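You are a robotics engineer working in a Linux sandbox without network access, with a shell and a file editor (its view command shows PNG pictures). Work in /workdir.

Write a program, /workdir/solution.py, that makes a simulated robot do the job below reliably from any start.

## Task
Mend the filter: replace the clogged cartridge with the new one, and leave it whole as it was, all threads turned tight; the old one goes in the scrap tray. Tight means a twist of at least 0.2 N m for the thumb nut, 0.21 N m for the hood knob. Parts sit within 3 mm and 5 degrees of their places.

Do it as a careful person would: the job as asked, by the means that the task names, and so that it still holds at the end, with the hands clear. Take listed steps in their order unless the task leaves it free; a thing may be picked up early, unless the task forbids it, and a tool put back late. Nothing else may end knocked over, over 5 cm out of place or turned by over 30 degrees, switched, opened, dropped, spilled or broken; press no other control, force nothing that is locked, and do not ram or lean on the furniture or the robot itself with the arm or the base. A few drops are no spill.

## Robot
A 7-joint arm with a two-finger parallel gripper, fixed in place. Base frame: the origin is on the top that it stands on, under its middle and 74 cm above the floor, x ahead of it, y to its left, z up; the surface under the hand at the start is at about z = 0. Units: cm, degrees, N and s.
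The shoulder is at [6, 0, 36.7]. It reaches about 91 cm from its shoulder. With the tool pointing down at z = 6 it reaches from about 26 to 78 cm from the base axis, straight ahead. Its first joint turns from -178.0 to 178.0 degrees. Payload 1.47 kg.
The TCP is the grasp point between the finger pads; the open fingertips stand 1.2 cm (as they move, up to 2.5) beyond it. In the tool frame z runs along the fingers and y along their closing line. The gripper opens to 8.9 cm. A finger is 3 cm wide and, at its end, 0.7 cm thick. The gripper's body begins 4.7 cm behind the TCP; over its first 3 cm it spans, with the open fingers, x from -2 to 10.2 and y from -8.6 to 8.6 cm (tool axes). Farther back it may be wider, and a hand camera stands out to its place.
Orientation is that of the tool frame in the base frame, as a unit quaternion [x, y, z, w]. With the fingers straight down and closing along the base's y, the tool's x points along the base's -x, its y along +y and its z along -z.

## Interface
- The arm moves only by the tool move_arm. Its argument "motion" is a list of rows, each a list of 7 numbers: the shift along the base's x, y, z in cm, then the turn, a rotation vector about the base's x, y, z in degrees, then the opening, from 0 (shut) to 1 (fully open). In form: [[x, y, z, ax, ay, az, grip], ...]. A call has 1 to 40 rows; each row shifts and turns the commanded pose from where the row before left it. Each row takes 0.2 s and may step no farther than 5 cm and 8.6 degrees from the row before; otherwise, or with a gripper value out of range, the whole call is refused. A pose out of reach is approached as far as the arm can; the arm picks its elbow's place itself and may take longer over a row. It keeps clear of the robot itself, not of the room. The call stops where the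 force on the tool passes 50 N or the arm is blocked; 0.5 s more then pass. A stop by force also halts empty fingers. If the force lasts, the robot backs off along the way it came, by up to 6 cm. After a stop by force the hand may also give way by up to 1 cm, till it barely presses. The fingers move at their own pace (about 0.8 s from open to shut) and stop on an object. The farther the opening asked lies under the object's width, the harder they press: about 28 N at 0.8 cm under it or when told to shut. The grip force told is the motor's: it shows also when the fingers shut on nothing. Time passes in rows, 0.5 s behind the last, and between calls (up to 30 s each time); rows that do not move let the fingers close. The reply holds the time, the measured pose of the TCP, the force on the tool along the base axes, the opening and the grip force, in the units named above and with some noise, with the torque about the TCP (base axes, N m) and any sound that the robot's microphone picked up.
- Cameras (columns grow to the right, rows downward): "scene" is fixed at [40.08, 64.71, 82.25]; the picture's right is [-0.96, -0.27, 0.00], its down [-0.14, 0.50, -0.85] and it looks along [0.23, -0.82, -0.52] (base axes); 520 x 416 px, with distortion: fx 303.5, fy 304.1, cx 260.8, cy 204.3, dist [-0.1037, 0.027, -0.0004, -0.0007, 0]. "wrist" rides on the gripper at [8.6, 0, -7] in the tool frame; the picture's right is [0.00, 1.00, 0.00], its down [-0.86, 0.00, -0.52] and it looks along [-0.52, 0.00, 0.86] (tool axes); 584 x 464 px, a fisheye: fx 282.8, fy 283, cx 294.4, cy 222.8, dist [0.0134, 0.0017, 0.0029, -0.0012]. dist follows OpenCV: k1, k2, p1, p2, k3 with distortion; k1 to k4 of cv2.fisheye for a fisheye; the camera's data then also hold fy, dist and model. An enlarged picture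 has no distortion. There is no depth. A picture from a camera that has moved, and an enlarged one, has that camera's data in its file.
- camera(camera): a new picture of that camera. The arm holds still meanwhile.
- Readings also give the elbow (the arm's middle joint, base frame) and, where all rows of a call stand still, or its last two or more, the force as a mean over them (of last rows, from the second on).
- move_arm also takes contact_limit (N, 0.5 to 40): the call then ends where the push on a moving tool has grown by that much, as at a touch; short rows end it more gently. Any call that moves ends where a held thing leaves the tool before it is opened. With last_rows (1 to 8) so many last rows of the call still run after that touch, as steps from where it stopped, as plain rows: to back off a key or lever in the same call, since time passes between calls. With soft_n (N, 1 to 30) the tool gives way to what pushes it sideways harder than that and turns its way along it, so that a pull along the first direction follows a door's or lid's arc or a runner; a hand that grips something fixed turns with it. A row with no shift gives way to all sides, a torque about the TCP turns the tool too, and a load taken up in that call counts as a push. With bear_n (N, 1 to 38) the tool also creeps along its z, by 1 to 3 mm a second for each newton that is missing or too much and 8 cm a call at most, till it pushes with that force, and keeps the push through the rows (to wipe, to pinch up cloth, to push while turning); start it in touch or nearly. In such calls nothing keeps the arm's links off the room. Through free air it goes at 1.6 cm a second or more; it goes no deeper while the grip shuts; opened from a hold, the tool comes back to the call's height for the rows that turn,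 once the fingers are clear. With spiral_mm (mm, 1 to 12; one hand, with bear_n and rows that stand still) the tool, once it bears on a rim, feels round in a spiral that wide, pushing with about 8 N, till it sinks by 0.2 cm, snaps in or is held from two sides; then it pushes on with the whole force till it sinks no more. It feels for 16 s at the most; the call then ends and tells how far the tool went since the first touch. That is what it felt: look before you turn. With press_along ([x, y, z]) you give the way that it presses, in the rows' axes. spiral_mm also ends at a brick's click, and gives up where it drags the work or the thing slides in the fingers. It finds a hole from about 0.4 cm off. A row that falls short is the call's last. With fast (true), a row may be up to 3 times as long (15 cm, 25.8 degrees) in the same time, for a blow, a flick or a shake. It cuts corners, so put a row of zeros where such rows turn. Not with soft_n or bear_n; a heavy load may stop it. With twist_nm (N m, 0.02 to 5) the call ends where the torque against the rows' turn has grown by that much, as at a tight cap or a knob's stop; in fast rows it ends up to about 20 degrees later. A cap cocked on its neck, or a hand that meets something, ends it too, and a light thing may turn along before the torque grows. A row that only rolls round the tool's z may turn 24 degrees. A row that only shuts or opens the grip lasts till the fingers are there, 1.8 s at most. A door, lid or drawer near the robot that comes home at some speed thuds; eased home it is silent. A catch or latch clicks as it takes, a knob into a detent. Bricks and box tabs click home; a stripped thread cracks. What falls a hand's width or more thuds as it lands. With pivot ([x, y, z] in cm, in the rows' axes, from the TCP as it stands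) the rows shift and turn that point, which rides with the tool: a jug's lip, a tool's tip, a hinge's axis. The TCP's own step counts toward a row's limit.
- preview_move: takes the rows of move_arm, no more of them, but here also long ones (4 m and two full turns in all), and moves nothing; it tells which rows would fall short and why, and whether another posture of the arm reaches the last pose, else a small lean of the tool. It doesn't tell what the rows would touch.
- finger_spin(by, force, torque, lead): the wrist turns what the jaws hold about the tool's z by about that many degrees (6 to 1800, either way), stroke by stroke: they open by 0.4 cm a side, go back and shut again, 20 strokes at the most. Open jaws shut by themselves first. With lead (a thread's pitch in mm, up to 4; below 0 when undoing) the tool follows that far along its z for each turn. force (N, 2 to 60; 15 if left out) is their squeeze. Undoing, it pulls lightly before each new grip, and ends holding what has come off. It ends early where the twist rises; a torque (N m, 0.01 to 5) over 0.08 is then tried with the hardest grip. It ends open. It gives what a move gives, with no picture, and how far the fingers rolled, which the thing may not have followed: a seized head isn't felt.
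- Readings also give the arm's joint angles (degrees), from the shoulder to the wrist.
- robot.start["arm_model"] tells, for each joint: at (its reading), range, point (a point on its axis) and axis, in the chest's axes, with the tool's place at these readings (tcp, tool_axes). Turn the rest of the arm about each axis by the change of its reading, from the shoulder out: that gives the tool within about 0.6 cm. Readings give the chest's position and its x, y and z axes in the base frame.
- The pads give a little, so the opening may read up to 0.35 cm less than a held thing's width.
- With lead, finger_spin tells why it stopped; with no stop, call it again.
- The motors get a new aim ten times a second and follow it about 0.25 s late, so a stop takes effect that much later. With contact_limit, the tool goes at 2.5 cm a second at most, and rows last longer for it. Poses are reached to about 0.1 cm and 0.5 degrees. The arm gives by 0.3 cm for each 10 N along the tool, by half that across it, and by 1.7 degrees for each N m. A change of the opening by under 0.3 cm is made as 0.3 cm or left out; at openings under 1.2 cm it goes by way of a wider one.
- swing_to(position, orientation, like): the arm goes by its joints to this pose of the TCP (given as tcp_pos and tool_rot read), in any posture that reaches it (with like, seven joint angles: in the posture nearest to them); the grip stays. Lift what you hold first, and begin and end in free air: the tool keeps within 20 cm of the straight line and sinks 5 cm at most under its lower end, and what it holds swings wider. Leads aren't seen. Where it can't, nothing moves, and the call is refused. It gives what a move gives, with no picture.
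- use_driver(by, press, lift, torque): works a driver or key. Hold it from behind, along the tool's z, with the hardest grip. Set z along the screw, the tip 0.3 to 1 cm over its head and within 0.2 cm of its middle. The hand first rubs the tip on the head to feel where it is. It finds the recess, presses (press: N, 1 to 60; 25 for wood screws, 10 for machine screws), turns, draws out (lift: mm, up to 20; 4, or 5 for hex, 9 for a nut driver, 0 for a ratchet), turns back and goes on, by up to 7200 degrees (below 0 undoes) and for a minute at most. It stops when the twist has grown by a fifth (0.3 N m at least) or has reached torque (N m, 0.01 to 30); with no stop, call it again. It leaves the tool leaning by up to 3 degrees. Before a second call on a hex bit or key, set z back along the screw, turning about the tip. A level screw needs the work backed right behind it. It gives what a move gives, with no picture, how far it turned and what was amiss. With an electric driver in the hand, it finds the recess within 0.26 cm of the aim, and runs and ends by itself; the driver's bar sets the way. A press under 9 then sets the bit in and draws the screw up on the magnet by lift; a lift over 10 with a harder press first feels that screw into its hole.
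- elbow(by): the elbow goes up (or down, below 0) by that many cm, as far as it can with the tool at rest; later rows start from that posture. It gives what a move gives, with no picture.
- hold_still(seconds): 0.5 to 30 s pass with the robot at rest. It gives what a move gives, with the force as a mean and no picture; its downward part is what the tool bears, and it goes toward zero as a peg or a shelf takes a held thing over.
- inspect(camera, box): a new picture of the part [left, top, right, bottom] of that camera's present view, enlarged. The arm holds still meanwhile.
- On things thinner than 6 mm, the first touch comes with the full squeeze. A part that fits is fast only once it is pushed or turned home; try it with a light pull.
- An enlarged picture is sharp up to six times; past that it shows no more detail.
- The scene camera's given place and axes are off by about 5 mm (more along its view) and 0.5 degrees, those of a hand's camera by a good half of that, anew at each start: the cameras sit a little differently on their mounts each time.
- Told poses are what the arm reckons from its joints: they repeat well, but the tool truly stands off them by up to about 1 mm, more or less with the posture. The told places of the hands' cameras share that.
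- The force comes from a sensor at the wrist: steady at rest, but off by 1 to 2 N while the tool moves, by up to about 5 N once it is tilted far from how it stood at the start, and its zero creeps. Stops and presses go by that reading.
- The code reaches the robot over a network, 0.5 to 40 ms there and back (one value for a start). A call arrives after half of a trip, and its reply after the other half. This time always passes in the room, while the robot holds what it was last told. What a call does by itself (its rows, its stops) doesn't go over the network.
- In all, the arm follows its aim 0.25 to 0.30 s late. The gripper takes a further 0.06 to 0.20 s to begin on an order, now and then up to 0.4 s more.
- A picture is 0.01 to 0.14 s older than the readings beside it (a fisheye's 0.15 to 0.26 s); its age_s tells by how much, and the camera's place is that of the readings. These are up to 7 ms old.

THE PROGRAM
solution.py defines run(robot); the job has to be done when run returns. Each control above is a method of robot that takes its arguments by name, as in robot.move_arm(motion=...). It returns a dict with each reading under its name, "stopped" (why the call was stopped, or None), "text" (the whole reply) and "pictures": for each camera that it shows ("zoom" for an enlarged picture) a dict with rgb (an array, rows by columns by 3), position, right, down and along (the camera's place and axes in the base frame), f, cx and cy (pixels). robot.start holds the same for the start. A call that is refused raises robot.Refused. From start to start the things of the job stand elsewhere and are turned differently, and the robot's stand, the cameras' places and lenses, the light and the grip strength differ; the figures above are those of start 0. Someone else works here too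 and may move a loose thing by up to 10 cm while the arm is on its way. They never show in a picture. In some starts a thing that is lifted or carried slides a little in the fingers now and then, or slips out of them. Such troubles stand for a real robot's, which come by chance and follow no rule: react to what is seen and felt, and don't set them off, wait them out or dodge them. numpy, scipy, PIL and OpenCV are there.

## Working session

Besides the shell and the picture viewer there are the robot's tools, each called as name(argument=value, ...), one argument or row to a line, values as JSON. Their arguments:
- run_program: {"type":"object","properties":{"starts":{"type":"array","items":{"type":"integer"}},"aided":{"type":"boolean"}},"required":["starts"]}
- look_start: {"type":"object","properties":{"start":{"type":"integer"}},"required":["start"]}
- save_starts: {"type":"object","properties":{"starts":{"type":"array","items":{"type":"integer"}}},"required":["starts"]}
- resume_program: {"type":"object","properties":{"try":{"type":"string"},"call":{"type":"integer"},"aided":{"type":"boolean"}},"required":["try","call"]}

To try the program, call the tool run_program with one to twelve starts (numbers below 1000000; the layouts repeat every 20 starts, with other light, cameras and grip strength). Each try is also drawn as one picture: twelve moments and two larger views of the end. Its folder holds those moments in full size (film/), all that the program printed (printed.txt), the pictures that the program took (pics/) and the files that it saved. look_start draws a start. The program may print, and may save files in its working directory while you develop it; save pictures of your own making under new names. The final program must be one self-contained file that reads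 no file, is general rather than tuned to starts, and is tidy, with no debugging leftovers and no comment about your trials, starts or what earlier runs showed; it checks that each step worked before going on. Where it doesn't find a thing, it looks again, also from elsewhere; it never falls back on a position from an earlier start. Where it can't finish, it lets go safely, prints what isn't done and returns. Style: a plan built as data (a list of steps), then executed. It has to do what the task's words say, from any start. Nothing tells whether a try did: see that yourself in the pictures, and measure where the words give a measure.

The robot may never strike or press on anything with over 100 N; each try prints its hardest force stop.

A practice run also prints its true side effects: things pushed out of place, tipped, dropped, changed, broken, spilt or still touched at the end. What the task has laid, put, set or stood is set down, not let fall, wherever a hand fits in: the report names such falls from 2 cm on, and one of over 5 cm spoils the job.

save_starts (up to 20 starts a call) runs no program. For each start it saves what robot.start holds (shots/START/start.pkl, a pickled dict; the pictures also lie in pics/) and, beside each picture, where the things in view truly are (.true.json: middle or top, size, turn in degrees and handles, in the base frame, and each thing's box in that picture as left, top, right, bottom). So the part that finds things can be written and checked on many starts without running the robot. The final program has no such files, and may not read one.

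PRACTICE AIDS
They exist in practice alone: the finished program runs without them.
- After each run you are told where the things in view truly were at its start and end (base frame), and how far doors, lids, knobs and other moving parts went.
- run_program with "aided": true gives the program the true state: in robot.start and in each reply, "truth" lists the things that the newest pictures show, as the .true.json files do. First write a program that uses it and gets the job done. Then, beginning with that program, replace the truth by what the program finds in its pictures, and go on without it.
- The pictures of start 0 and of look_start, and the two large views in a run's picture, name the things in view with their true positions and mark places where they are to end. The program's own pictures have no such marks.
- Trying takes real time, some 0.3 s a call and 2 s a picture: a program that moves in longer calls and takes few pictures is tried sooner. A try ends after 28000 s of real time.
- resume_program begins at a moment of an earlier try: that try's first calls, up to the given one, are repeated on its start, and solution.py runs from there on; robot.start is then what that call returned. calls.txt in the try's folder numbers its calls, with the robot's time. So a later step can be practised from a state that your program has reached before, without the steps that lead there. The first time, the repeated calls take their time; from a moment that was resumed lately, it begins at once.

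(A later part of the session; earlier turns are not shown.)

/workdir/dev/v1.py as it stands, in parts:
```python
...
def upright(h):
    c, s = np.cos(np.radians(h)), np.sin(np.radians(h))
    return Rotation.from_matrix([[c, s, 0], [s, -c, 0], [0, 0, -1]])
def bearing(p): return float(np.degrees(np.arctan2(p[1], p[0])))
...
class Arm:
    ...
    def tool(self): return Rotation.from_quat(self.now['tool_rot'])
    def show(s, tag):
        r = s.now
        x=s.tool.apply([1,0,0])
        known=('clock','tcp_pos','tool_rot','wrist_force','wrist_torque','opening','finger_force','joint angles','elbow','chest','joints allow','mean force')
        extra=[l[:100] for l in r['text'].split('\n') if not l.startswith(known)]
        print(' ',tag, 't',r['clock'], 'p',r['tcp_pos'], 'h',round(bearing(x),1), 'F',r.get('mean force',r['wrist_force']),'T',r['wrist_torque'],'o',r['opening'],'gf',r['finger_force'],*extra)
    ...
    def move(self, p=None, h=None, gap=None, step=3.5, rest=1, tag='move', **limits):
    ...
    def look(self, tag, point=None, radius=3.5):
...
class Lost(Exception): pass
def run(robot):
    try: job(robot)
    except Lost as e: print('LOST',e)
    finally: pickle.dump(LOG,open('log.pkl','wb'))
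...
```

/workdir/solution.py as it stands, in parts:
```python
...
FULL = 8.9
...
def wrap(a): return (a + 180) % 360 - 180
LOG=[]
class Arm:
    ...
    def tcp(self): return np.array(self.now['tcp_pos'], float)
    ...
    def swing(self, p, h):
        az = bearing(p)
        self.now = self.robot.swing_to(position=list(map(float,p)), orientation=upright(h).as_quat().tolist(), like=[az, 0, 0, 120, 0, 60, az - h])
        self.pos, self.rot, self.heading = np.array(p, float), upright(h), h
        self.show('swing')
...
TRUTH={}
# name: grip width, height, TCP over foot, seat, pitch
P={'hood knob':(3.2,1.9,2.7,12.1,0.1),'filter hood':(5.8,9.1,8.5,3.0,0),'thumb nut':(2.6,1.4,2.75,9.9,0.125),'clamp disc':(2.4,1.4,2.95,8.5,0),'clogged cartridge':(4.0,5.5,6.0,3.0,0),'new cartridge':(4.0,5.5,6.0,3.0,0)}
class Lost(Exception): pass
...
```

run_program(
  starts=[1,2,4],
  aided=true,
)

```text
start 1: the program ran to its end; ended at 638 s after 411 calls; force stops 0; side effects: none; picture: runs/011_start1/film.png
truly, at the start (base frame, cm): new cartridge middle [54.3, 10.9, 2.8], turned 86.0 degrees; filter hood middle [56.0, -7.0, 7.6], turned -180.0 degrees; hood knob middle [56.0, -7.0, 13.1], turned -180.0 degrees; scrap top [39.5, -5.5, 0.4], turned -180.0 degrees; leaflet middle [19.8, -25.3, 13.3], turned 171.0 degrees; scrap tray middle [39.5, -5.5, 1.5], turned -180.0 degrees
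truly, at the end (base frame, cm): filter hood middle [56.0, -7.0, 7.6], turned 159.0 degrees; hood knob middle [56.0, -7.0, 13.1], turned 16.0 degrees; clogged cartridge middle [39.5, -5.5, 3.2], turned -179.0 degrees; scrap top [39.5, -5.5, 0.4], turned 180.0 degrees; scrap tray middle [39.5, -5.5, 1.5], turned 180.0 degrees
4, 14.79] h -97.3 F [-0.92, -0.63, -0.11] T [-0.02, -0.03, 0.0] o 4.21 gf 0.1
  move t 596.5 p [56.01, -7.04, 14.75] h 83.1 F [-0.1, -0.1, 0.0] T [0.03, -0.03, -0.01] o 4.21 gf 0.1
  shut t 597.9 p [55.99, -7.03, 14.75] h 83.0 F [-1.62, 0.46, 0.41] T [-0.07, 0.03, 0.01] o 3.12 gf 27.8
  screw t 600.5 p [56.0, -7.08, 14.73] h -97.3 F [-3.1, -0.9, 0.4] T [0.04, -0.06, 0.03] o 3.12 gf 28.0
  move t 601.7 p [56.05, -7.01, 14.72] h -97.3 F [-1.05, -0.17, -0.09] T [-0.02, -0.01, 0.0] o 4.21 gf 0.1
  move t 603.9 p [56.05, -6.92, 14.68] h 83.0 F [-0.3, 0.4, -0.4] T [-0.04, -0.02, 0.01] o 4.21 gf 0.1
  shut t 605.2 p [56.0, -6.94, 14.7] h 82.9 F [-1.21, 0.27, 0.4] T [0.0, -0.01, 0.02] o 3.12 gf 27.5
  screw t 607.8 p [55.97, -7.14, 14.66] h -97.4 F [-0.5, -2.3, -0.4] T [-0.03, -0.03, 0.03] o 3.12 gf 27.5
  move t 608.8 p [55.99, -7.0, 14.64] h -97.0 F [-0.42, -0.49, -0.41] T [0.01, -0.02, 0.0] o 4.21 gf 0.0
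  move t 611.0 p [55.95, -6.99, 14.56] h 83.4 F [-0.6, 0.7, -0.6] T [-0.06, -0.07, 0.01] o 4.21 gf 0.0
  shut t 612.3 p [55.98, -7.07, 14.62] h 82.7 F [-1.69, -0.65, 0.62] T [-0.04, 0.02, -0.02] o 3.12 gf 27.7
  screw t 615.7 p [55.99, -7.03, 14.62] h -96.9 F [-4.7, -1.2, 3.3] T [-0.03, 0.02, 0.05] o 3.12 gf 27.9
  move t 617.3 p [55.99, -7.03, 14.62] h -97.1 F [-0.41, 0.04, -0.33] T [-0.03, -0.01, 0.01] o 4.21 gf 0.1
  move t 619.5 p [56.02, -6.97, 14.56] h 83.4 F [0.0, -0.3, 0.2] T [0.05, 0.01, 0.02] o 4.21 gf 0.1
  shut t 620.8 p [55.98, -6.98, 14.6] h 82.9 F [-1.48, 0.39, 1.27] T [-0.02, 0.04, 0.03] o 3.12 gf 27.9
  screw t 623.0 p [56.04, -7.04, 14.62] h 2.3 F [0.2, 0.7, 0.2] T [-0.03, -0.04, -0.02] o 3.07 gf 28.3 stopped in row 5: the torque grew by the amount asked; the commanded pose is now the measured one
  move t 624.2 p [56.04, -7.05, 14.61] h 2.3 F [-0.3, 0.14, -0.27] T [-0.01, -0.03, 0.02] o 4.21 gf 0.0
  spin t 631.8 p [55.98, -7.1, 14.61] h -87.4 F [-0.23, 0.12, -0.28] T [-0.01, 0.0, 0.01] o 4.68 gf 0.0 fingers rolled: 90.0 strokes: 2
  move t 632.8 p [55.98, -7.1, 14.61] h -87.4 F [-0.25, 0.12, -0.31] T [-0.01, -0.03, 0.01] o 4.68 gf 0.1
  move t 633.9 p [55.98, -6.93, 20.04] h -87.4 F [-0.1, 0.4, -0.3] T [-0.05, -0.01, 0.01] o 4.68 gf 0.2
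  move t 636.3 p [56.02, -6.98, 20.04] h 72.9 F [-0.32, 0.49, -0.38] T [-0.06, -0.03, 0.01] o 4.68 gf 0.0
      TRUTH done hood knob hood knob [56.0, -7.0, 13.1] yaw 16.0 tilt 0 rel [-0.01 -0.02  6.94]
  move t 637.8 p [56.01, -6.93, 30.0] h 72.8 F [0.0, 0.3, -0.3] T [-0.05, 0.01, 0.0] o 4.68 gf 0.1
FINISHED

start 2: the program ran to its end; ended at 287 s after 182 calls; force stops 0; side effects: none; picture: runs/011_start2/film.png
truly, at the start (base frame, cm): new cartridge middle [38.6, 13.4, 2.8], turned 55.0 degrees; filter hood middle [41.0, 3.0, 7.6], turned 180.0 degrees; hood knob middle [41.0, 3.0, 13.1], turned 180.0 degrees; scrap top [24.5, 4.5, 0.4], turned 180.0 degrees; scrap tray middle [24.5, 4.5, 1.5], turned 180.0 degrees
truly, at the end (base frame, cm): new cartridge middle [38.6, 13.4, 2.8], turned 55.0 degrees; clamp disc middle [41.0, 3.0, 9.2], turned -179.0 degrees; filter hood middle [30.0, 18.0, 4.6], turned -180.0 degrees; thumb nut middle [54.9, 7.7, 0.7], turned -51.0 degrees; hood knob middle [49.0, 14.0, 1.0], turned -8.0 degrees; clogged cartridge middle [41.0, 3.0, 5.8], turned -179.0 degrees; scrap top [24.5, 4.5, 0.4], turned 180.0 degrees; scrap tray middle [24.5, 4.5, 1.5], turned 180.0 degrees
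h -86.2 F [1.59, 0.49, 0.18] T [-0.05, -0.07, 0.0] o 2.51 gf 28.2
  undo t 260.9 p [41.01, 2.87, 13.37] h 94.0 F [0.8, -5.0, 0.1] T [-0.14, -0.01, -0.01] o 2.51 gf 28.1
  pull t 261.9 p [41.01, 2.88, 13.37] h 94.1 F [0.9, -3.2, 0.3] T [-0.16, -0.03, 0.02] o 2.51 gf 27.7 stopped in row 3: the force on the tool changed by as much as was asked; the commanded pose now lies
  move t 262.9 p [41.01, 2.88, 13.37] h 94.1 F [1.4, -3.2, 0.1] T [-0.15, 0.01, 0.02] o 2.51 gf 28.5
  move t 264.1 p [40.94, 3.13, 13.35] h 94.1 F [0.46, -0.72, -0.03] T [-0.04, -0.03, 0.0] o 3.53 gf 0.0
  move t 266.2 p [40.93, 3.09, 13.33] h -86.1 F [0.0, 0.6, 0.1] T [-0.1, -0.01, -0.01] o 3.53 gf 0.2
  shut t 267.6 p [40.98, 3.1, 13.34] h -86.2 F [1.09, 0.67, 0.3] T [-0.06, -0.04, -0.02] o 2.51 gf 28.1
  undo t 270.0 p [41.01, 2.86, 13.4] h 93.8 F [0.7, -5.7, -0.1] T [-0.07, 0.01, -0.02] o 2.51 gf 28.0
  pull t 271.0 p [41.01, 2.86, 13.4] h 93.9 F [1.0, -3.5, 0.1] T [-0.14, 0.02, 0.01] o 2.51 gf 28.0 stopped in row 3: the force on the tool changed by as much as was asked; the commanded pose now lies
  move t 272.0 p [41.01, 2.87, 13.4] h 93.8 F [1.98, -5.1, 0.2] T [-0.19, 0.11, 0.01] o 2.51 gf 27.7
  move t 273.6 p [41.01, 2.86, 13.39] h 93.9 F [0.22, 0.28, 0.14] T [-0.08, -0.02, 0.0] o 3.53 gf 0.0
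  move t 275.8 p [40.96, 3.13, 13.37] h -86.3 F [-0.2, 0.3, 0.1] T [-0.06, -0.05, 0.0] o 3.53 gf 0.0
  shut t 277.1 p [40.99, 3.14, 13.38] h -86.0 F [0.45, 0.35, 0.14] T [-0.02, -0.02, 0.01] o 2.51 gf 27.9
  undo t 279.5 p [40.99, 2.89, 13.52] h 94.1 F [0.9, -4.7, 0.0] T [-0.18, -0.01, 0.01] o 2.51 gf 27.7
  pull t 281.3 p [40.98, 2.99, 14.13] h 94.1 F [2.2, -3.3, -2.0] T [-0.13, -0.01, 0.0] o 2.51 gf 27.9
  lift t 282.8 p [40.91, 3.09, 17.29] h 93.9 F [0.0, 0.4, -0.5] T [-0.06, -0.02, 0.0] o 2.51 gf 28.0
  move t 283.8 p [40.91, 3.1, 17.26] h 84.0 F [0.1, 0.5, -0.6] T [-0.08, 0.0, 0.0] o 2.51 gf 28.0
      TRUTH hand thumb nut thumb nut [40.9, 3.3, 15.2] yaw -51.0 tilt 0 rel [ 0.2  -0.02  2.06]
  move t 285.5 p [54.01, 7.09, 17.29] h 84.1 F [0.1, 0.3, -0.1] T [-0.04, -0.01, 0.0] o 0.0 gf 20.0 heard: thud stopped in row 5: the held thing left the tool; the commanded pose is now the measured one
      TRUTH spot thumb nut thumb nut [54.9, 7.7, 1.1] yaw -51.0 tilt 0 rel [ 0.67  0.8  16.19]
      TRUTH hand thumb nut thumb nut [54.9, 7.7, 0.9] yaw -51.0 tilt 0 rel [ 0.67  0.8  16.39]
  move t 287.4 p [54.01, 7.06, 30.0] h 84.1 F [-0.2, 0.3, 0.3] T [-0.05, -0.04, 0.0] o 0.0 gf 19.9
LOST thumb nut

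start 4: the program ran to its end; ended at 533 s after 366 calls; force stops 0; side effects: mf knob on the floor; picture: runs/011_start4/film.png
truly, at the start (base frame, cm): new cartridge middle [37.4, -43.1, 2.8], turned -167.0 degrees; filter hood middle [43.1, -33.2, 7.6], turned -45.0 degrees; hood knob middle [43.1, -33.2, 13.1], turned -45.0 degrees; scrap top [53.7, -46.0, 0.4], turned -45.0 degrees
truly, at the end (base frame, cm): filter hood middle [43.1, -33.2, 7.6], turned -45.0 degrees; clogged cartridge middle [53.6, -46.0, 3.2], turned -43.0 degrees; scrap top [53.7, -46.0, 0.4], turned -45.0 degrees; scrap tray middle [53.7, -46.0, 1.5], turned -45.0 degrees
7 p [41.63, -51.53, 8.44] h -117.6 F [-0.1, 0.0, 0.3] T [0.01, -0.03, 0.01] o 7.81 gf 0.1
  shut t 504.5 p [41.6, -51.49, 8.48] h -117.6 F [-0.08, -0.01, 0.45] T [0.03, -0.02, 0.01] o 5.85 gf 27.6
  lift t 506.8 p [41.59, -51.51, 22.96] h -117.6 F [-0.2, -0.3, -0.9] T [0.03, -0.06, 0.01] o 5.85 gf 27.2
      TRUTH hand filter hood filter hood [41.5, -51.5, 19.1] yaw -45.0 tilt 0 rel [0.04 0.09 3.86]
  move t 509.0 p [43.11, -33.21, 22.96] h -117.6 F [-0.14, 0.33, -1.25] T [0.0, -0.02, 0.01] o 5.85 gf 27.3
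      TRUTH hand filter hood filter hood [43.0, -33.2, 19.1] yaw -45.0 tilt 0 rel [0.05 0.11 3.86]
  move t 509.9 p [43.12, -33.22, 22.97] h -117.6 F [-0.11, 0.06, -1.13] T [0.0, -0.03, 0.0] o 5.85 gf 27.5
  insert t 515.4 p [43.16, -33.21, 11.48] h -117.7 F [0.9, -0.7, -1.5] T [-0.05, -0.12, 0.0] o 5.85 gf 27.9 stopped in row 25: the force on the tool changed by as much as was asked; the commanded pose now lie
      TRUTH seated filter hood filter hood [43.1, -33.2, 7.6] yaw -45.0 tilt 0 rel [0.03 0.08 3.88]
  move t 516.8 p [43.14, -33.24, 11.46] h -117.7 F [0.15, 0.04, -0.01] T [-0.01, -0.03, 0.01] o 7.4 gf 0.1
  move t 518.1 p [43.09, -33.19, 19.98] h -117.7 F [0.1, -0.1, 0.2] T [0.02, 0.0, 0.0] o 7.4 gf 0.0
  move t 519.2 p [43.1, -33.2, 19.96] h -117.7 F [0.04, 0.0, 0.19] T [0.01, -0.01, 0.0] o 7.4 gf 0.1
ON hood knob
  move t 520.1 p [43.08, -33.23, 22.02] h -117.7 F [0.0, -0.1, 0.1] T [0.02, -0.01, 0.01] o 7.4 gf 0.0
  move t 521.9 p [29.62, -30.98, 21.92] h -117.7 F [-0.33, 0.11, 0.36] T [0.01, 0.01, 0.01] o 5.22 gf 0.0
  move t 523.6 p [29.54, -31.0, 9.86] h -117.7 F [0.17, -0.25, 0.01] T [0.01, -0.03, 0.01] o 5.22 gf 0.0
  move t 527.1 p [29.56, -30.99, 2.67] h -117.7 F [0.0, 0.0, 0.4] T [0.01, 0.0, 0.01] o 5.14 gf 0.1
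  shut t 528.6 p [29.57, -31.0, 2.67] h -117.7 F [0.04, 0.01, 0.38] T [-0.01, 0.01, 0.01] o 3.15 gf 28.0
  lift t 530.8 p [29.51, -30.99, 17.22] h -117.7 F [0.0, 0.0, 0.2] T [0.01, -0.02, 0.01] o 0.0 gf 20.3 heard: thud stopped in row 9: the held thing left the tool; the commanded pose is now the measured one
      TRUTH hand hood knob hood knob [22.8, -49.6, 1.7] yaw 53.0 tilt 70 rel [19.58 -2.7  15.54]
      TRUTH lost hood knob hood knob [22.5, -50.9, 1.6] yaw 36.0 tilt 66 rel [20.87 -3.04 15.65]
  move t 532.6 p [29.52, -31.02, 30.07] h -117.6 F [-0.1, 0.1, -0.1] T [0.0, -0.02, 0.0] o 0.0 gf 20.6 heard: thud
      TRUTH lost hood knob hood knob [-1.4, -58.8, -73.0] yaw -86.0 tilt 180 rel [ 38.83  14.72 103.09]
LOST hood knob
```

```bash
cd /workdir; for s in 1 2 4; do echo == $s; grep -E '^O|touch|insert|spin|thud|TRUTH (hand|seated|done|find|spot|tray)' runs/011_start$s/printed.txt | cut -c1-175 | sed 's/T \[[^]]*\]//; s/stopped in row.*//' | grep -v 'TRUTH hand' ; done | head -70; grep -c undo runs/011_start1/printed.txt; du -sh runs/011_start1; ls runs/011_start1
```

```text
== 1
  touch t 27.0 p [56.0, -6.99, 16.48] h -7.2 F [-0.4, -0.2, 0.6]  o 0.0 gf 22.0 
OFF hood knob
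      TRUTH spot hood knob hood knob [64.0, 4.0, 15.5] yaw -5.0 tilt 0 rel [ 0.03 -0.01  1.68]
OFF filter hood
      TRUTH spot filter hood filter hood [48.0, 4.0, 19.1] yaw 180.0 tilt 0 rel [-0.01 -0.01  3.97]
OFF thumb nut
      TRUTH spot thumb nut thumb nut [67.0, 11.2, 15.2] yaw -64.0 tilt 0 rel [ 0.13 -0.03  2.11]
OFF clamp disc
      TRUTH spot clamp disc clamp disc [66.9, -2.0, 15.2] yaw -176.0 tilt 0 rel [-0.08  0.03  2.19]
OFF clogged cartridge
      TRUTH tray clogged cartridge [39.5, -5.5, 17.3] yaw -179.0 tilt 0 rel [-0.06  0.05  3.16]
ON new cartridge
  insert t 352.6 p [56.0, -6.81, 9.0] h 72.8 F [-0.3, -0.4, 0.4]  o 3.95 gf 28.1 
      TRUTH seated new cartridge new cartridge [56.0, -6.9, 5.8] yaw 64.0 tilt 0 rel [-0.07  0.01  3.2 ]
ON clamp disc
  insert t 374.6 p [55.97, -6.88, 11.37] h 72.8 F [0.1, -0.4, 0.5]  o 2.24 gf 28.3 
      TRUTH seated clamp disc clamp disc [56.0, -6.9, 9.2] yaw -175.0 tilt 0 rel [-0.01  0.03  2.17]
ON thumb nut
  insert t 397.0 p [56.03, -6.81, 13.36] h 82.5 F [-0.1, -0.6, 0.5]  o 2.52 gf 27.6 
      TRUTH seated thumb nut thumb nut [56.0, -7.0, 11.3] yaw -53.0 tilt 0 rel [-0.2  -0.    2.06]
  spin t 494.4 p [56.04, -6.89, 12.46] h 64.9 F [-0.23, -0.01, -0.04]  o 3.8 gf 0.0 fingers rolled: 1.0 strokes: 2 stopped: the twist at the wrist rose t
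      TRUTH done thumb nut thumb nut [56.0, -7.0, 10.6] yaw -70.0 tilt 0 rel [ 0.01 -0.01  9.36]
ON filter hood
  insert t 519.4 p [55.99, -7.04, 11.4] h 72.9 F [-0.7, 0.7, 0.5]  o 5.85 gf 27.4 
      TRUTH seated filter hood filter hood [56.0, -7.0, 7.6] yaw -180.0 tilt 0 rel [ 0.04 -0.01  3.8 ]
ON hood knob
  insert t 539.9 p [55.99, -6.91, 15.41] h 82.9 F [-0.3, 0.1, 0.4]  o 3.12 gf 27.9 
      TRUTH seated hood knob hood knob [56.0, -7.0, 13.7] yaw 6.0 tilt 0 rel [-0.09  0.01  1.71]
  spin t 631.8 p [55.98, -7.1, 14.61] h -87.4 F [-0.23, 0.12, -0.28]  o 4.68 gf 0.0 fingers rolled: 90.0 strokes: 2
      TRUTH done hood knob hood knob [56.0, -7.0, 13.1] yaw 16.0 tilt 0 rel [-0.01 -0.02  6.94]
== 2
  touch t 26.7 p [40.99, 3.0, 16.47] h 4.0 F [-0.2, 0.4, 0.6]  o 0.0 gf 22.0 
OFF hood knob
      TRUTH spot hood knob hood knob [49.0, 14.1, 15.5] yaw -8.0 tilt 0 rel [ 0.03 -0.01  1.71]
OFF filter hood
      TRUTH spot filter hood filter hood [30.0, 17.9, 19.1] yaw -180.0 tilt 0 rel [-0.09 -0.02  3.87]
OFF thumb nut
  move t 285.5 p [54.01, 7.09, 17.29] h 84.1 F [0.1, 0.3, -0.1]  o 0.0 gf 20.0 heard: thud 
      TRUTH spot thumb nut thumb nut [54.9, 7.7, 1.1] yaw -51.0 tilt 0 rel [ 0.67  0.8  16.19]
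== 4
  touch t 26.2 p [43.13, -33.23, 16.54] h -37.6 F [-0.1, 0.1, 0.8]  o 0.0 gf 21.8 
OFF hood knob
      TRUTH spot hood knob hood knob [29.6, -31.0, 15.5] yaw -34.0 tilt 0 rel [-0.04  0.07  1.71]
OFF filter hood
      TRUTH spot filter hood filter hood [41.5, -51.5, 19.0] yaw -45.0 tilt 0 rel [0.01 0.14 3.98]
OFF thumb nut
      TRUTH spot thumb nut thumb nut [28.8, -38.8, 15.1] yaw -73.0 tilt 1 rel [0.03 0.11 2.18]
OFF clamp disc
      TRUTH spot clamp disc clamp disc [27.5, -23.2, 15.2] yaw -51.0 tilt 0 rel [-0.06  0.07  2.26]
OFF clogged cartridge
      TRUTH tray clogged cartridge [53.6, -46.0, 16.9] yaw -43.0 tilt 0 rel [0.04 0.09 3.6 ]
ON new cartridge
  insert t 337.8 p [43.15, -33.21, 9.29] h -117.5 F [0.3, -0.5, 0.8]  o 3.85 gf 28.4 
      TRUTH seated new cartridge new cartridge [43.1, -33.2, 5.8] yaw -163.0 tilt 0 rel [0.   0.06 3.49]
ON clamp disc
  insert t 359.7 p [43.26, -33.15, 11.44] h -117.5 F [-0.1, -0.4, 0.9]  o 2.18 gf 27.2 
      TRUTH seated clamp disc clamp disc [43.1, -33.2, 9.2] yaw -50.0 tilt 0 rel [0.12 0.13 2.24]
ON thumb nut
  insert t 395.9 p [43.21, -33.27, 13.29] h 52.2 F [1.4, -2.1, -0.2]  o 2.52 gf 27.2 
      TRUTH seated thumb nut thumb nut [43.1, -33.2, 11.3] yaw 98.0 tilt 0 rel [-0.01 -0.14  1.99]
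  spin t 489.4 p [43.27, -33.24, 12.31] h 34.9 F [0.08, -0.03, 0.21]  o 3.81 gf 0.1 fingers rolled: 2.0 strokes: 2 stopped: the twist at the wrist rose to
      TRUTH done thumb nut thumb nut [43.1, -33.2, 10.6] yaw 81.0 tilt 0 rel [0.01 0.02 9.45]
ON filter hood
  insert t 515.4 p [43.16, -33.21, 11.48] h -117.7 F [0.9, -0.7, -1.5]  o 5.85 gf 27.9 
      TRUTH seated filter hood filter hood [43.1, -33.2, 7.6] yaw -45.0 tilt 0 rel [0.03 0.08 3.88]
ON hood knob
  lift t 530.8 p [29.51, -30.99, 17.22] h -117.7 F [0.0, 0.0, 0.2]  o 0.0 gf 20.3 heard: thud 
  move t 532.6 p [29.52, -31.02, 30.07] h -117.6 F [-0.1, 0.1, -0.1]  o 0.0 gf 20.6 heard: thud
26
54M	runs/011_start1
calls.txt
film
film.png
log.pkl
pics
printed.txt
solution.py
```

```bash
cd /workdir; tail -12 runs/011_start4/calls.txt; python3 - <<'EOF'
s=open('dev/v1.py').read()
open('dev/v1lib.py','w').write(s[:s.index('def run(robot)')])
EOF
cat > dev/e9.py <<'EOF'
def run(robot):
    a=Arm(robot); a.heading=bearing(a.tool.apply([1,0,0])); a.rot=upright(a.heading)
    a.look('x')
    a.move(gap=2.95,tag='shut')
    a.move([*a.pos[:2],17.2],step=2,tag='lift',rest=0)
    for i in range(6): a.look('x')
    for i in range(4):
        a.now=robot.hold_still(seconds=0.5); a.show('hold'); a.look('x')
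EOF
cat dev/v1lib.py dev/e9.py > solution.py
```

```text
355 520.1 s move_arm
356 521.9 s move_arm
357 521.9 s camera
358 523.6 s move_arm
359 523.6 s inspect
360 527.1 s move_arm
361 528.6 s move_arm
362 530.8 s move_arm
363 530.8 s inspect
364 530.9 s camera
365 532.6 s move_arm
366 532.6 s camera
```

resume_program(
  try="011_start4",
  call=360,
  aided=true,
)

```text
start 4: the program ran to its end; ended at 535 s after 17 calls; force stops 0; side effects: none; picture: runs/012_start4/film.png
truly, at the start (base frame, cm): new cartridge middle [37.4, -43.1, 2.8], turned -167.0 degrees; filter hood middle [43.1, -33.2, 7.6], turned -45.0 degrees; hood knob middle [43.1, -33.2, 13.1], turned -45.0 degrees; scrap top [53.7, -46.0, 0.4], turned -45.0 degrees
truly, at the end (base frame, cm): filter hood middle [43.1, -33.2, 7.6], turned -45.0 degrees; hood knob middle [29.6, -30.9, 1.0], turned -41.0 degrees; clogged cartridge middle [53.6, -46.0, 3.2], turned -43.0 degrees; scrap top [53.7, -46.0, 0.4], turned -45.0 degrees; scrap tray middle [53.7, -46.0, 1.5], turned -45.0 degrees
  shut t 528.7 p [29.58, -31.0, 2.65] h -117.7 F [0.04, 0.03, 0.49] T [0.0, 0.0, 0.01] o 3.15 gf 18.0
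  lift t 530.9 p [29.57, -31.01, 17.24] h -117.6 F [0.1, 0.0, 0.3] T [0.01, 0.0, 0.01] o 2.96 gf 0.0 heard: thud stopped in row 8: the held thing left the tool; the commanded pose is now the measured one
      TRUTH x hood knob [29.6, -30.9, 1.0] yaw -41.0 tilt 1 rel [-0.15  0.08 16.24]
      TRUTH x hood knob [29.6, -30.9, 1.0] yaw -41.0 tilt 0 rel [-0.15  0.08 16.24]
  hold t 532.0 p [29.57, -31.02, 17.22] h -117.6 F [-0.05, 0.03, 0.13] T [0.01, -0.02, 0.01] o 2.96 gf 0.1
  hold t 533.1 p [29.57, -31.01, 17.22] h -117.6 F [-0.05, 0.04, 0.13] T [-0.01, -0.03, 0.01] o 2.96 gf 0.0
  hold t 534.1 p [29.57, -31.01, 17.22] h -117.6 F [-0.04, 0.05, 0.14] T [-0.02, -0.01, 0.01] o 2.96 gf 0.1
  hold t 535.1 p [29.57, -31.01, 17.22] h -117.6 F [-0.03, 0.06, 0.13] T [0.0, -0.02, 0.01] o 2.96 gf 0.1
```

```bash
cd /workdir; python3 - <<'EOF'
s=open('dev/v1lib.py').read()
s=s.replace("LOG=[]","LOG=[]\n_p=print\n_f=open('dbg.txt','w')\ndef print(*a): _p(*a,file=_f,flush=True)")
s=s.replace("(3.2,1.9,2.7,12.1,0.1)","(3.2,1.9,2.9,12.1,0.1)").replace("(2.6,1.4,2.75,9.9,0.125)","(2.6,1.4,2.8,9.9,0.125)")
open('dev/v1lib.py','w').write(s)
EOF
cat > dev/v2.py <<'EOF'
def run(robot):
    try: job(robot)
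    except Lost as e: _p('LOST',e)
    finally: pickle.dump(LOG,open('log.pkl','wb'))
def unit(h): return np.array([np.cos(np.radians(h)),np.sin(np.radians(h))])
def job(robot):
    a=Arm(robot)
    for t in robot.start['truth']: TRUTH[t['name']]=t
    F=np.array(TRUTH['filter hood']['centre'][:2]); az=bearing(F)
    yaw=TRUTH['filter hood']['yaw']; front=wrap(yaw-90)
    fr=unit(front); side=np.array([fr[1],-fr[0]])
    H=az+np.clip(wrap(front-az),-80,80)
    def near(h,p,lim=140): return bearing(p)+np.clip(wrap(h-bearing(p)),-lim,lim)
    a.swing([*F,34],az); a.move(rest=1); a.look('survey')
    for dh in (-100,100):
        a.move([*F,32],az+dh); a.look('survey')
    for dh,z in ((100,18),(33,24),(-33,18),(-100,24)):
        a.move([*F,z],az+dh,rest=2); a.look('calib',[*F,12.1],4)
    a.move([*F,19],az,gap=0); a.move([*F,16],step=0.2,contact_limit=3,rest=0,tag='touch'); a.move([*F,19])
    spots={}
    def check(name,what):
        if a.now['stopped'] and 'left the tool' in a.now['stopped'] or a.now['finger_force']<5:
            p=a.tcp; a.now=robot.hold_still(seconds=3); a.pos=a.tcp; a.move([*a.pos[:2],30],rest=2); a.look('lost '+name)
            robot.camera(camera='scene'); t=TRUTH[name]; a.look('lostzoom '+name,t['centre'],5)
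            t=TRUTH[name]
            _p('SLIP',name,what,'tcp-F',np.round(p-[*F,0],1),'lands',np.round(np.array(t['centre'])-[*F,0],1),'tilt',t['tilt'])
            return False
        return True
    def ok(name):
        t=TRUTH[name]; return t['tilt']<3 and abs(t['foot_top_z'][0])<0.2
    def grip(name):
        a.move(gap=P[name][0]-0.3,tag='shut'); 
    def spot(name):
        best=None
        for ang in range(-150,100,6):
            for rad in np.arange(10,22,1.):
                p=F+rad*unit(front+ang)
                if not 30<np.linalg.norm(p)<72 or np.dot(p-F,fr)>17 or np.dot(p-F,fr)<-7: continue
                others=[(np.array(TRUTH['new cartridge']['centre'][:2]),10),(F-16.5*side+1.5*fr,12.5)]+[(q,12.5 if 'hood' in (n[-4:],name[-4:]) and 'hood knob' not in (n,name) else 7.5) for n,q in spots.items()]
                c=min(np.linalg.norm(p-q)-d for q,d in others)
                s=min(c,0.5)*10-rad
                if best is None or s>best[0]: best=(s,p)
        spots[name]=best[1]; return best[1]
    def park(name,xy,h,floor=0):
        w,hh,up,seat,_=P[name]
        for p,st,tag in (([*F,13.6+up],1.5,'lift'),([*xy,13.6+up],3.5,'across'),([*xy,floor+up+1.5],3.5,'down')):
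            if tag=='across' and abs(h-a.heading)>1:
                a.move(h=h,rest=0,tag='turn')
                if not check(name,'turn'): return False
            a.move(p,step=st,tag=tag,rest=0)
            if not check(name,tag): return False
        a.move([*xy,floor+up-1],step=0.3,contact_limit=3,rest=0,tag='setdown')
        if not check(name,'setdown'): return False
        a.move(gap=w+1.6); a.move([*xy,hh+9],rest=2); a.look('bench '+name,[*xy,hh]); a.move([*xy,20])
        return True
    for name in ('hood knob','filter hood','thumb nut','clamp disc','clogged cartridge'):
        print('OFF',name)
        w,h,up,seat,pitch=P[name]; z=seat+up
        if name=='clogged cartridge':
            a.move([*F,22],H,rest=2); a.look('tray'); xy=np.array(TRUTH['scrap tray']['centre'][:2]); hd=H
            if np.linalg.norm(xy)<28: xy=xy*27.5/np.linalg.norm(xy)
        else:
            xy=spot(name); hd=near(bearing(xy-F),F)
        a.move([*F,20],az-90 if pitch else hd,gap=min(w+1.6,FULL),rest=2); a.look('rod '+name,[*F,seat+h],4)
        a.move([*F,z+2.5]); a.move([*F,z],step=0.5,contact_limit=5,rest=0)
        if pitch:
            for i in range(18):
                a.move(gap=0 if i==0 else w-0.3,tag='shut',rest=0); z+=pitch/2
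                a.move([*F,z],az+90,tag='undo',rest=0)
                if i>=9:
                    if not a.move([*F,z+0.7],step=0.12,contact_limit=5,rest=0,tag='pull'): break
                    a.move([*F,z],rest=0)
                a.move(gap=w+1.0,rest=0); a.move(h=az-90,rest=0)
        else: grip(name)
        if not park(name,xy,hd,0.4 if name[2]=='o' and name[0]=='c' else 0):
            if name!='clogged cartridge' and not ok(name): raise Lost(name)
            spots[name]=np.array(TRUTH[name]['centre'][:2])
    for name in ('new cartridge','clamp disc','thumb nut','filter hood','hood knob'):
        print('ON',name)
        w,h,up,seat,pitch=P[name]
        for k in range(5):
            a.move([*a.pos[:2],20])
            xy=np.array(TRUTH[name]['centre'][:2]); hh=near(bearing(xy-F),xy)
            if name=='new cartridge' and np.dot(xy-F,fr)<-3: hh=near(bearing(side if np.dot(xy-F,side)>0 else -side),xy,160)
            a.move([*xy,20],hh,gap=min(w+2,FULL),rest=2); a.look('find '+name)
            if np.linalg.norm(np.array(TRUTH[name]['centre'][:2])-xy)>0.5: _p('MOVED',name,'by find',xy,TRUTH[name]); continue
            a.move([*xy,h+7],rest=2); a.look('bench '+name,[*xy,h])
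            if np.linalg.norm(np.array(TRUTH[name]['centre'][:2])-xy)>0.5: _p('MOVED',name,'by hover',xy,TRUTH[name]); continue
            a.move([*xy,up],step=0.5,contact_limit=4,rest=0); grip(name)
            if a.now['finger_force']<5:
                a.move(gap=w+2); a.move([*xy,22]); a.look('missed '+name); _p('MISSED',name,xy,TRUTH[name]); continue
            lost=False
            for p,st,tag in (([*xy,13.8+up],3.5,'lift'),([*F,13.8+up],3.5,'across')):
                a.move(p,step=st,tag=tag,rest=0 if tag=='lift' else 1)
                if not check(name,'on '+tag): lost=True; break
            if not lost and pitch:
                a.move(h=az+90,tag='turn'); lost=not check(name,'on turn')
            if not lost:
                a.look('hand '+name, a.tcp+[0,0,h*0.7-up], 4.5 if h>5 else 3.2)
                t=TRUTH[name]; rel=a.tool.inv().apply(np.subtract(t['centre'],a.tcp))
                if abs(rel[0])>0.17 or abs(rel[2]-up+h/2)>0.17 or t['tilt']>1: _p('SLID',name,np.round([rel[0],rel[2]-up+h/2],2),'tilt',t['tilt'])
                off=np.array(t['centre'][:2])-a.tcp[:2]
                if np.linalg.norm(off)<0.15: off*=0
                else: a.move([*(F-off),13.8+up])
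                a.move([*(F-off),seat+up-1],step=0.5,contact_limit=5,rest=0,tag='insert')
                lost=not check(name,'insert')
            if not lost: break
            if abs(TRUTH[name]['foot_top_z'][0]-seat)<0.1 and not pitch: break
            if not ok(name): raise Lost(name)
        a.look('seated '+name,[*F,seat+h],4)
        if TRUTH[name]['foot_top_z'][0]>seat+(0.9 if pitch else 0.1): raise Lost('not seated %s'%TRUTH[name])
        if pitch:
            z=a.pos[2]
            for i in range(18):
                z-=pitch/2
                if a.move([*F,z],az-90,twist_nm=0.12,rest=0,tag='screw'): break
                a.move(gap=w+1.0,rest=0); a.move(h=az+90,rest=0); a.move(gap=w-0.3,tag='shut',rest=0)
            a.move(gap=w+1.0); a.move(h=az+60); a.move(gap=0)
            for i in range(14): a.move(h=a.heading-3,rest=0,tag='tight')
        a.move(gap=min(w+1.6,FULL)); a.move([*F,20]); a.move(h=H,rest=2); a.look('done '+name,[*F,seat+h],4)
    a.move([*F,30]); a.look('end')
    _p('FINISHED')
EOF
cat dev/v1lib.py dev/v2.py > solution.py
```

```text
(no output)
```

run_program(
  starts=[3,5,6,7,8,9,10,11,12,13,15,17],
  aided=true,
)

```text
start 3: the program ran to its end; ended at 604 s after 411 calls; force stops 0; side effects: none; picture: runs/013_start3/film.png
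truly, at the start (base frame, cm): new cartridge middle [46.7, -7.8, 2.8], turned -89.0 degrees; filter hood middle [41.0, -17.0, 7.6], turned 180.0 degrees; hood knob middle [41.0, -17.0, 13.1], turned 180.0 degrees; scrap top [24.5, -15.5, 0.4], turned 180.0 degrees; scrap tray middle [24.5, -15.5, 1.5], turned 180.0 degrees; leaflet middle [16.2, -34.6, 13.3], turned 179.0 degrees
truly, at the end (base frame, cm): filter hood middle [41.0, -17.0, 7.6], turned -179.0 degrees; hood knob middle [41.0, -17.0, 13.1], turned -30.0 degrees; clogged cartridge middle [24.6, -15.5, 3.2], turned -179.0 degrees; scrap top [24.5, -15.5, 0.4], turned 180.0 degrees; scrap tray middle [24.5, -15.5, 1.5], turned 180.0 degrees; leaflet middle [16.2, -34.6, 13.3], turned 179.0 degrees
FINISHED

start 5: the program ran to its end; ended at 630 s after 413 calls; force stops 0; side effects: none; picture: runs/013_start5/film.png
truly, at the start (base frame, cm): new cartridge middle [60.2, -17.0, 2.8], turned 104.0 degrees; filter hood middle [46.0, -12.0, 7.6], turned 180.0 degrees; hood knob middle [46.0, -12.0, 13.1], turned 180.0 degrees; scrap top [29.5, -10.5, 0.4], turned 180.0 degrees
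truly, at the end (base frame, cm): filter hood middle [46.0, -12.0, 7.6], turned 179.0 degrees; hood knob middle [46.0, -12.0, 13.1], turned -39.0 degrees; clogged cartridge middle [29.5, -10.5, 3.2], turned -180.0 degrees; scrap top [29.5, -10.5, 0.4], turned 180.0 degrees; scrap tray middle [29.5, -10.5, 1.5], turned 180.0 degrees
SLID thumb nut [ 0.21 -0.02] tilt 0
FINISHED

start 6: the program ran to its end; ended at 591 s after 411 calls; force stops 0; side effects: none; picture: runs/013_start6/film.png
truly, at the start (base frame, cm): new cartridge middle [64.0, -16.3, 2.8], turned -172.0 degrees; filter hood middle [46.0, -17.0, 7.6], turned 180.0 degrees; hood knob middle [46.0, -17.0, 13.1], turned 180.0 degrees; scrap top [29.5, -15.5, 0.4], turned 180.0 degrees; scrap tray middle [29.5, -15.5, 1.5], turned 180.0 degrees
truly, at the end (base frame, cm): filter hood middle [46.0, -17.0, 7.6], turned -180.0 degrees; hood knob middle [46.0, -17.0, 13.1], turned -43.0 degrees; clogged cartridge middle [29.6, -15.5, 3.2], turned -179.0 degrees; scrap top [29.5, -15.5, 0.4], turned 180.0 degrees; scrap tray middle [29.5, -15.5, 1.5], turned 180.0 degrees; leaflet middle [26.7, -48.2, 13.3], turned 169.0 degrees
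SLID filter hood [ 0.07 -0.18] tilt 0
FINISHED

start 7: the program ran to its end; ended at 614 s after 408 calls; force stops 0; side effects: none; picture: runs/013_start7/film.png
truly, at the start (base frame, cm): new cartridge middle [52.0, 7.3, 2.8], turned -42.0 degrees; filter hood middle [51.0, -12.0, 7.6], turned 180.0 degrees; hood knob middle [51.0, -12.0, 13.1], turned 180.0 degrees; scrap top [34.5, -10.5, 0.4], turned 180.0 degrees; leaflet middle [21.4, -33.9, 13.3], turned -163.0 degrees
truly, at the end (base frame, cm): filter hood middle [51.0, -12.0, 7.6], turned 178.0 degrees; hood knob middle [51.0, -12.0, 13.1], turned -37.0 degrees; clogged cartridge middle [34.5, -10.5, 3.2], turned -179.0 degrees; scrap top [34.5, -10.5, 0.4], turned 180.0 degrees; scrap tray middle [34.5, -10.5, 1.5], turned 180.0 degrees; leaflet middle [21.4, -33.9, 13.3], turned -163.0 degrees
FINISHED

start 8: the program ran to its end; ended at 599 s after 415 calls; force stops 0; side effects: none; picture: runs/013_start8/film.png
truly, at the start (base frame, cm): new cartridge middle [41.9, 5.5, 2.8], turned -76.0 degrees; filter hood middle [51.0, -7.0, 7.6], turned 180.0 degrees; hood knob middle [51.0, -7.0, 13.1], turned 180.0 degrees; scrap top [34.5, -5.5, 0.4], turned 180.0 degrees; leaflet middle [25.1, -31.9, 13.3], turned -174.0 degrees
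truly, at the end (base frame, cm): filter hood middle [51.0, -7.1, 7.6], turned 177.0 degrees; hood knob middle [51.0, -7.0, 13.1], turned -30.0 degrees; clogged cartridge middle [34.5, -5.5, 3.2], turned -179.0 degrees; scrap top [34.5, -5.5, 0.4], turned 180.0 degrees; scrap tray middle [34.5, -5.5, 1.5], turned 180.0 degrees; leaflet middle [25.1, -31.9, 13.3], turned -174.0 degrees
SLID filter hood [0.   0.25] tilt 0
FINISHED

start 9: the program ran to its end; ended at 342 s after 227 calls; force stops 0; side effects: mf disc is still touched; picture: runs/013_start9/film.png
truly, at the start (base frame, cm): new cartridge middle [55.8, -9.0, 2.8], turned 162.0 degrees; filter hood middle [46.0, -12.0, 7.6], turned 180.0 degrees; hood knob middle [46.0, -12.0, 13.1], turned 180.0 degrees; scrap top [29.5, -10.5, 0.4], turned 180.0 degrees; leaflet middle [13.6, -35.4, 13.3], turned 160.0 degrees
truly, at the end (base frame, cm): new cartridge middle [46.0, -12.1, 5.8], turned 161.0 degrees; clamp disc middle [46.1, -12.0, 11.2], turned 172.0 degrees; filter hood middle [39.1, 0.1, 4.6], turned -177.0 degrees; thumb nut middle [53.4, -18.7, 0.7], turned -175.0 degrees; hood knob middle [47.0, -2.1, 1.0], turned 11.0 degrees; clogged cartridge middle [29.6, -10.6, 3.2], turned 179.0 degrees; scrap top [29.5, -10.5, 0.4], turned 180.0 degrees; scrap tray middle [29.5, -10.5, 1.5], turned 180.0 degrees; leaflet middle [13.6, -35.4, 13.3], turned 160.0 degrees
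LOST not seated {'name': 'clamp disc', 'centre': [46.1, -12.0, 11.2], 'size': [4.0, 4.0, 1.4], 'yaw': 172.0, 'tilt': 0, 'foot_top_z': [10.5, 11.9]}

start 10: the program ran to its end; ended at 611 s after 417 calls; force stops 0; side effects: none; picture: runs/013_start10/film.png
truly, at the start (base frame, cm): new cartridge middle [59.3, -21.5, 2.8], turned 29.0 degrees; filter hood middle [46.0, -17.0, 7.6], turned 180.0 degrees; hood knob middle [46.0, -17.0, 13.1], turned 180.0 degrees; scrap top [29.5, -15.5, 0.4], turned 180.0 degrees; leaflet middle [22.2, -46.0, 13.3], turned -165.0 degrees; scrap tray middle [29.5, -15.5, 1.5], turned 180.0 degrees
truly, at the end (base frame, cm): filter hood middle [46.0, -17.0, 7.6], turned 179.0 degrees; hood knob middle [46.0, -17.0, 13.1], turned -39.0 degrees; clogged cartridge middle [29.4, -15.5, 3.2], turned -178.0 degrees; scrap top [29.5, -15.5, 0.4], turned 180.0 degrees; scrap tray middle [29.5, -15.5, 1.5], turned 180.0 degrees; leaflet middle [22.2, -46.0, 13.3], turned -165.0 degrees
MISSED new cartridge [ 59.3 -21.5] {'name': 'new cartridge', 'centre': [54.2, -27.7, 2.8], 'size': [4.0, 4.0, 5.5], 'yaw': 30.0, 'tilt': 0, 'foot_top_z': [0.0, 5.5]}
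FINISHED

start 11: the program ran to its end; ended at 599 s after 411 calls; force stops 0; side effects: none; picture: runs/013_start11/film.png
truly, at the start (base frame, cm): new cartridge middle [63.8, -21.0, 2.8], turned -167.0 degrees; filter hood middle [46.0, -17.0, 7.6], turned -180.0 degrees; hood knob middle [46.0, -17.0, 13.1], turned -180.0 degrees; scrap top [29.5, -15.5, 0.4], turned -180.0 degrees; leaflet middle [14.8, -39.4, 13.3], turned 168.0 degrees; scrap tray middle [29.5, -15.5, 1.5], turned -180.0 degrees
truly, at the end (base frame, cm): filter hood middle [46.0, -17.0, 7.6], turned 180.0 degrees; hood knob middle [46.0, -17.0, 13.1], turned -44.0 degrees; clogged cartridge middle [29.6, -15.5, 3.2], turned -178.0 degrees; scrap top [29.5, -15.5, 0.4], turned -180.0 degrees; scrap tray middle [29.5, -15.5, 1.5], turned -180.0 degrees; leaflet middle [14.8, -39.4, 13.3], turned 168.0 degrees
FINISHED

start 12: the program ran to its end; ended at 598 s after 411 calls; force stops 0; side effects: none; picture: runs/013_start12/film.png
truly, at the start (base frame, cm): new cartridge middle [75.4, 11.6, 2.8], turned 16.0 degrees; filter hood middle [56.0, -2.0, 7.6], turned 180.0 degrees; hood knob middle [56.0, -2.0, 13.1], turned 180.0 degrees; scrap top [39.5, -0.5, 0.4], turned 180.0 degrees; leaflet middle [28.1, -29.3, 13.3], turned 168.0 degrees
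truly, at the end (base frame, cm): filter hood middle [56.0, -2.0, 7.6], turned 179.0 degrees; hood knob middle [56.0, -2.0, 13.1], turned -28.0 degrees; clogged cartridge middle [39.6, -0.5, 3.2], turned -179.0 degrees; scrap top [39.5, -0.5, 0.4], turned 180.0 degrees; scrap tray middle [39.5, -0.5, 1.5], turned 180.0 degrees; leaflet middle [28.1, -29.3, 13.3], turned 168.0 degrees
FINISHED

start 13: the program ran to its end; ended at 594 s after 415 calls; force stops 0; side effects: none; picture: runs/013_start13/film.png
truly, at the start (base frame, cm): new cartridge middle [62.4, -5.4, 2.8], turned 96.0 degrees; filter hood middle [51.0, 3.0, 7.6], turned 180.0 degrees; hood knob middle [51.0, 3.0, 13.1], turned 180.0 degrees; scrap top [34.5, 4.5, 0.4], turned 180.0 degrees; scrap tray middle [34.5, 4.5, 1.5], turned 180.0 degrees; leaflet middle [25.2, -23.7, 13.3], turned -177.0 degrees
truly, at the end (base frame, cm): filter hood middle [51.0, 3.0, 7.6], turned 180.0 degrees; hood knob middle [51.0, 3.0, 13.1], turned -40.0 degrees; clogged cartridge middle [34.5, 4.4, 3.2], turned -179.0 degrees; scrap top [34.5, 4.5, 0.4], turned 180.0 degrees; scrap tray middle [34.5, 4.5, 1.5], turned 180.0 degrees; leaflet middle [25.2, -23.7, 13.3], turned -177.0 degrees
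FINISHED

start 15: the program ran to its end; ended at 607 s after 411 calls; force stops 0; side effects: none; picture: runs/013_start15/film.png
truly, at the start (base frame, cm): new cartridge middle [69.3, 15.8, 2.8], turned 120.0 degrees; filter hood middle [56.0, -2.0, 7.6], turned 180.0 degrees; hood knob middle [56.0, -2.0, 13.1], turned 180.0 degrees; scrap top [39.5, -0.5, 0.4], turned 180.0 degrees; leaflet middle [32.7, -21.7, 13.3], turned 176.0 degrees; scrap tray middle [39.5, -0.5, 1.5], turned 180.0 degrees
truly, at the end (base frame, cm): filter hood middle [56.0, -2.0, 7.6], turned 179.0 degrees; hood knob middle [56.0, -2.0, 13.1], turned -28.0 degrees; clogged cartridge middle [39.5, -0.6, 3.2], turned -179.0 degrees; scrap top [39.5, -0.5, 0.4], turned 180.0 degrees; scrap tray middle [39.5, -0.5, 1.5], turned 180.0 degrees; leaflet middle [32.7, -21.7, 13.3], turned 176.0 degrees
FINISHED

start 17: the program ran to its end; ended at 486 s after 326 calls; force stops 0; side effects: mf hood is still touched; picture: runs/013_start17/film.png
truly, at the start (base frame, cm): new cartridge middle [41.9, -16.3, 2.8], turned 125.0 degrees; filter hood middle [51.0, -7.0, 7.6], turned 180.0 degrees; hood knob middle [51.0, -7.0, 13.1], turned 180.0 degrees; scrap top [34.5, -5.5, 0.4], turned 180.0 degrees; scrap tray middle [34.5, -5.5, 1.5], turned 180.0 degrees
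truly, at the end (base frame, cm): filter hood middle [51.0, -6.8, 8.5], turned 179.0 degrees; hood knob middle [58.5, -13.7, 1.0], turned -120.0 degrees; clogged cartridge middle [34.5, -5.5, 3.2], turned -179.0 degrees; scrap top [34.5, -5.5, 0.4], turned 180.0 degrees; scrap tray middle [34.5, -5.5, 1.5], turned 180.0 degrees; leaflet middle [32.7, -42.1, 13.3], turned 173.0 degrees
LOST not seated {'name': 'filter hood', 'centre': [51.0, -6.8, 8.5], 'size': [5.8, 5.8, 9.1], 'yaw': 179.0, 'tilt': 2, 'foot_top_z': [3.8, 13.1]}
```

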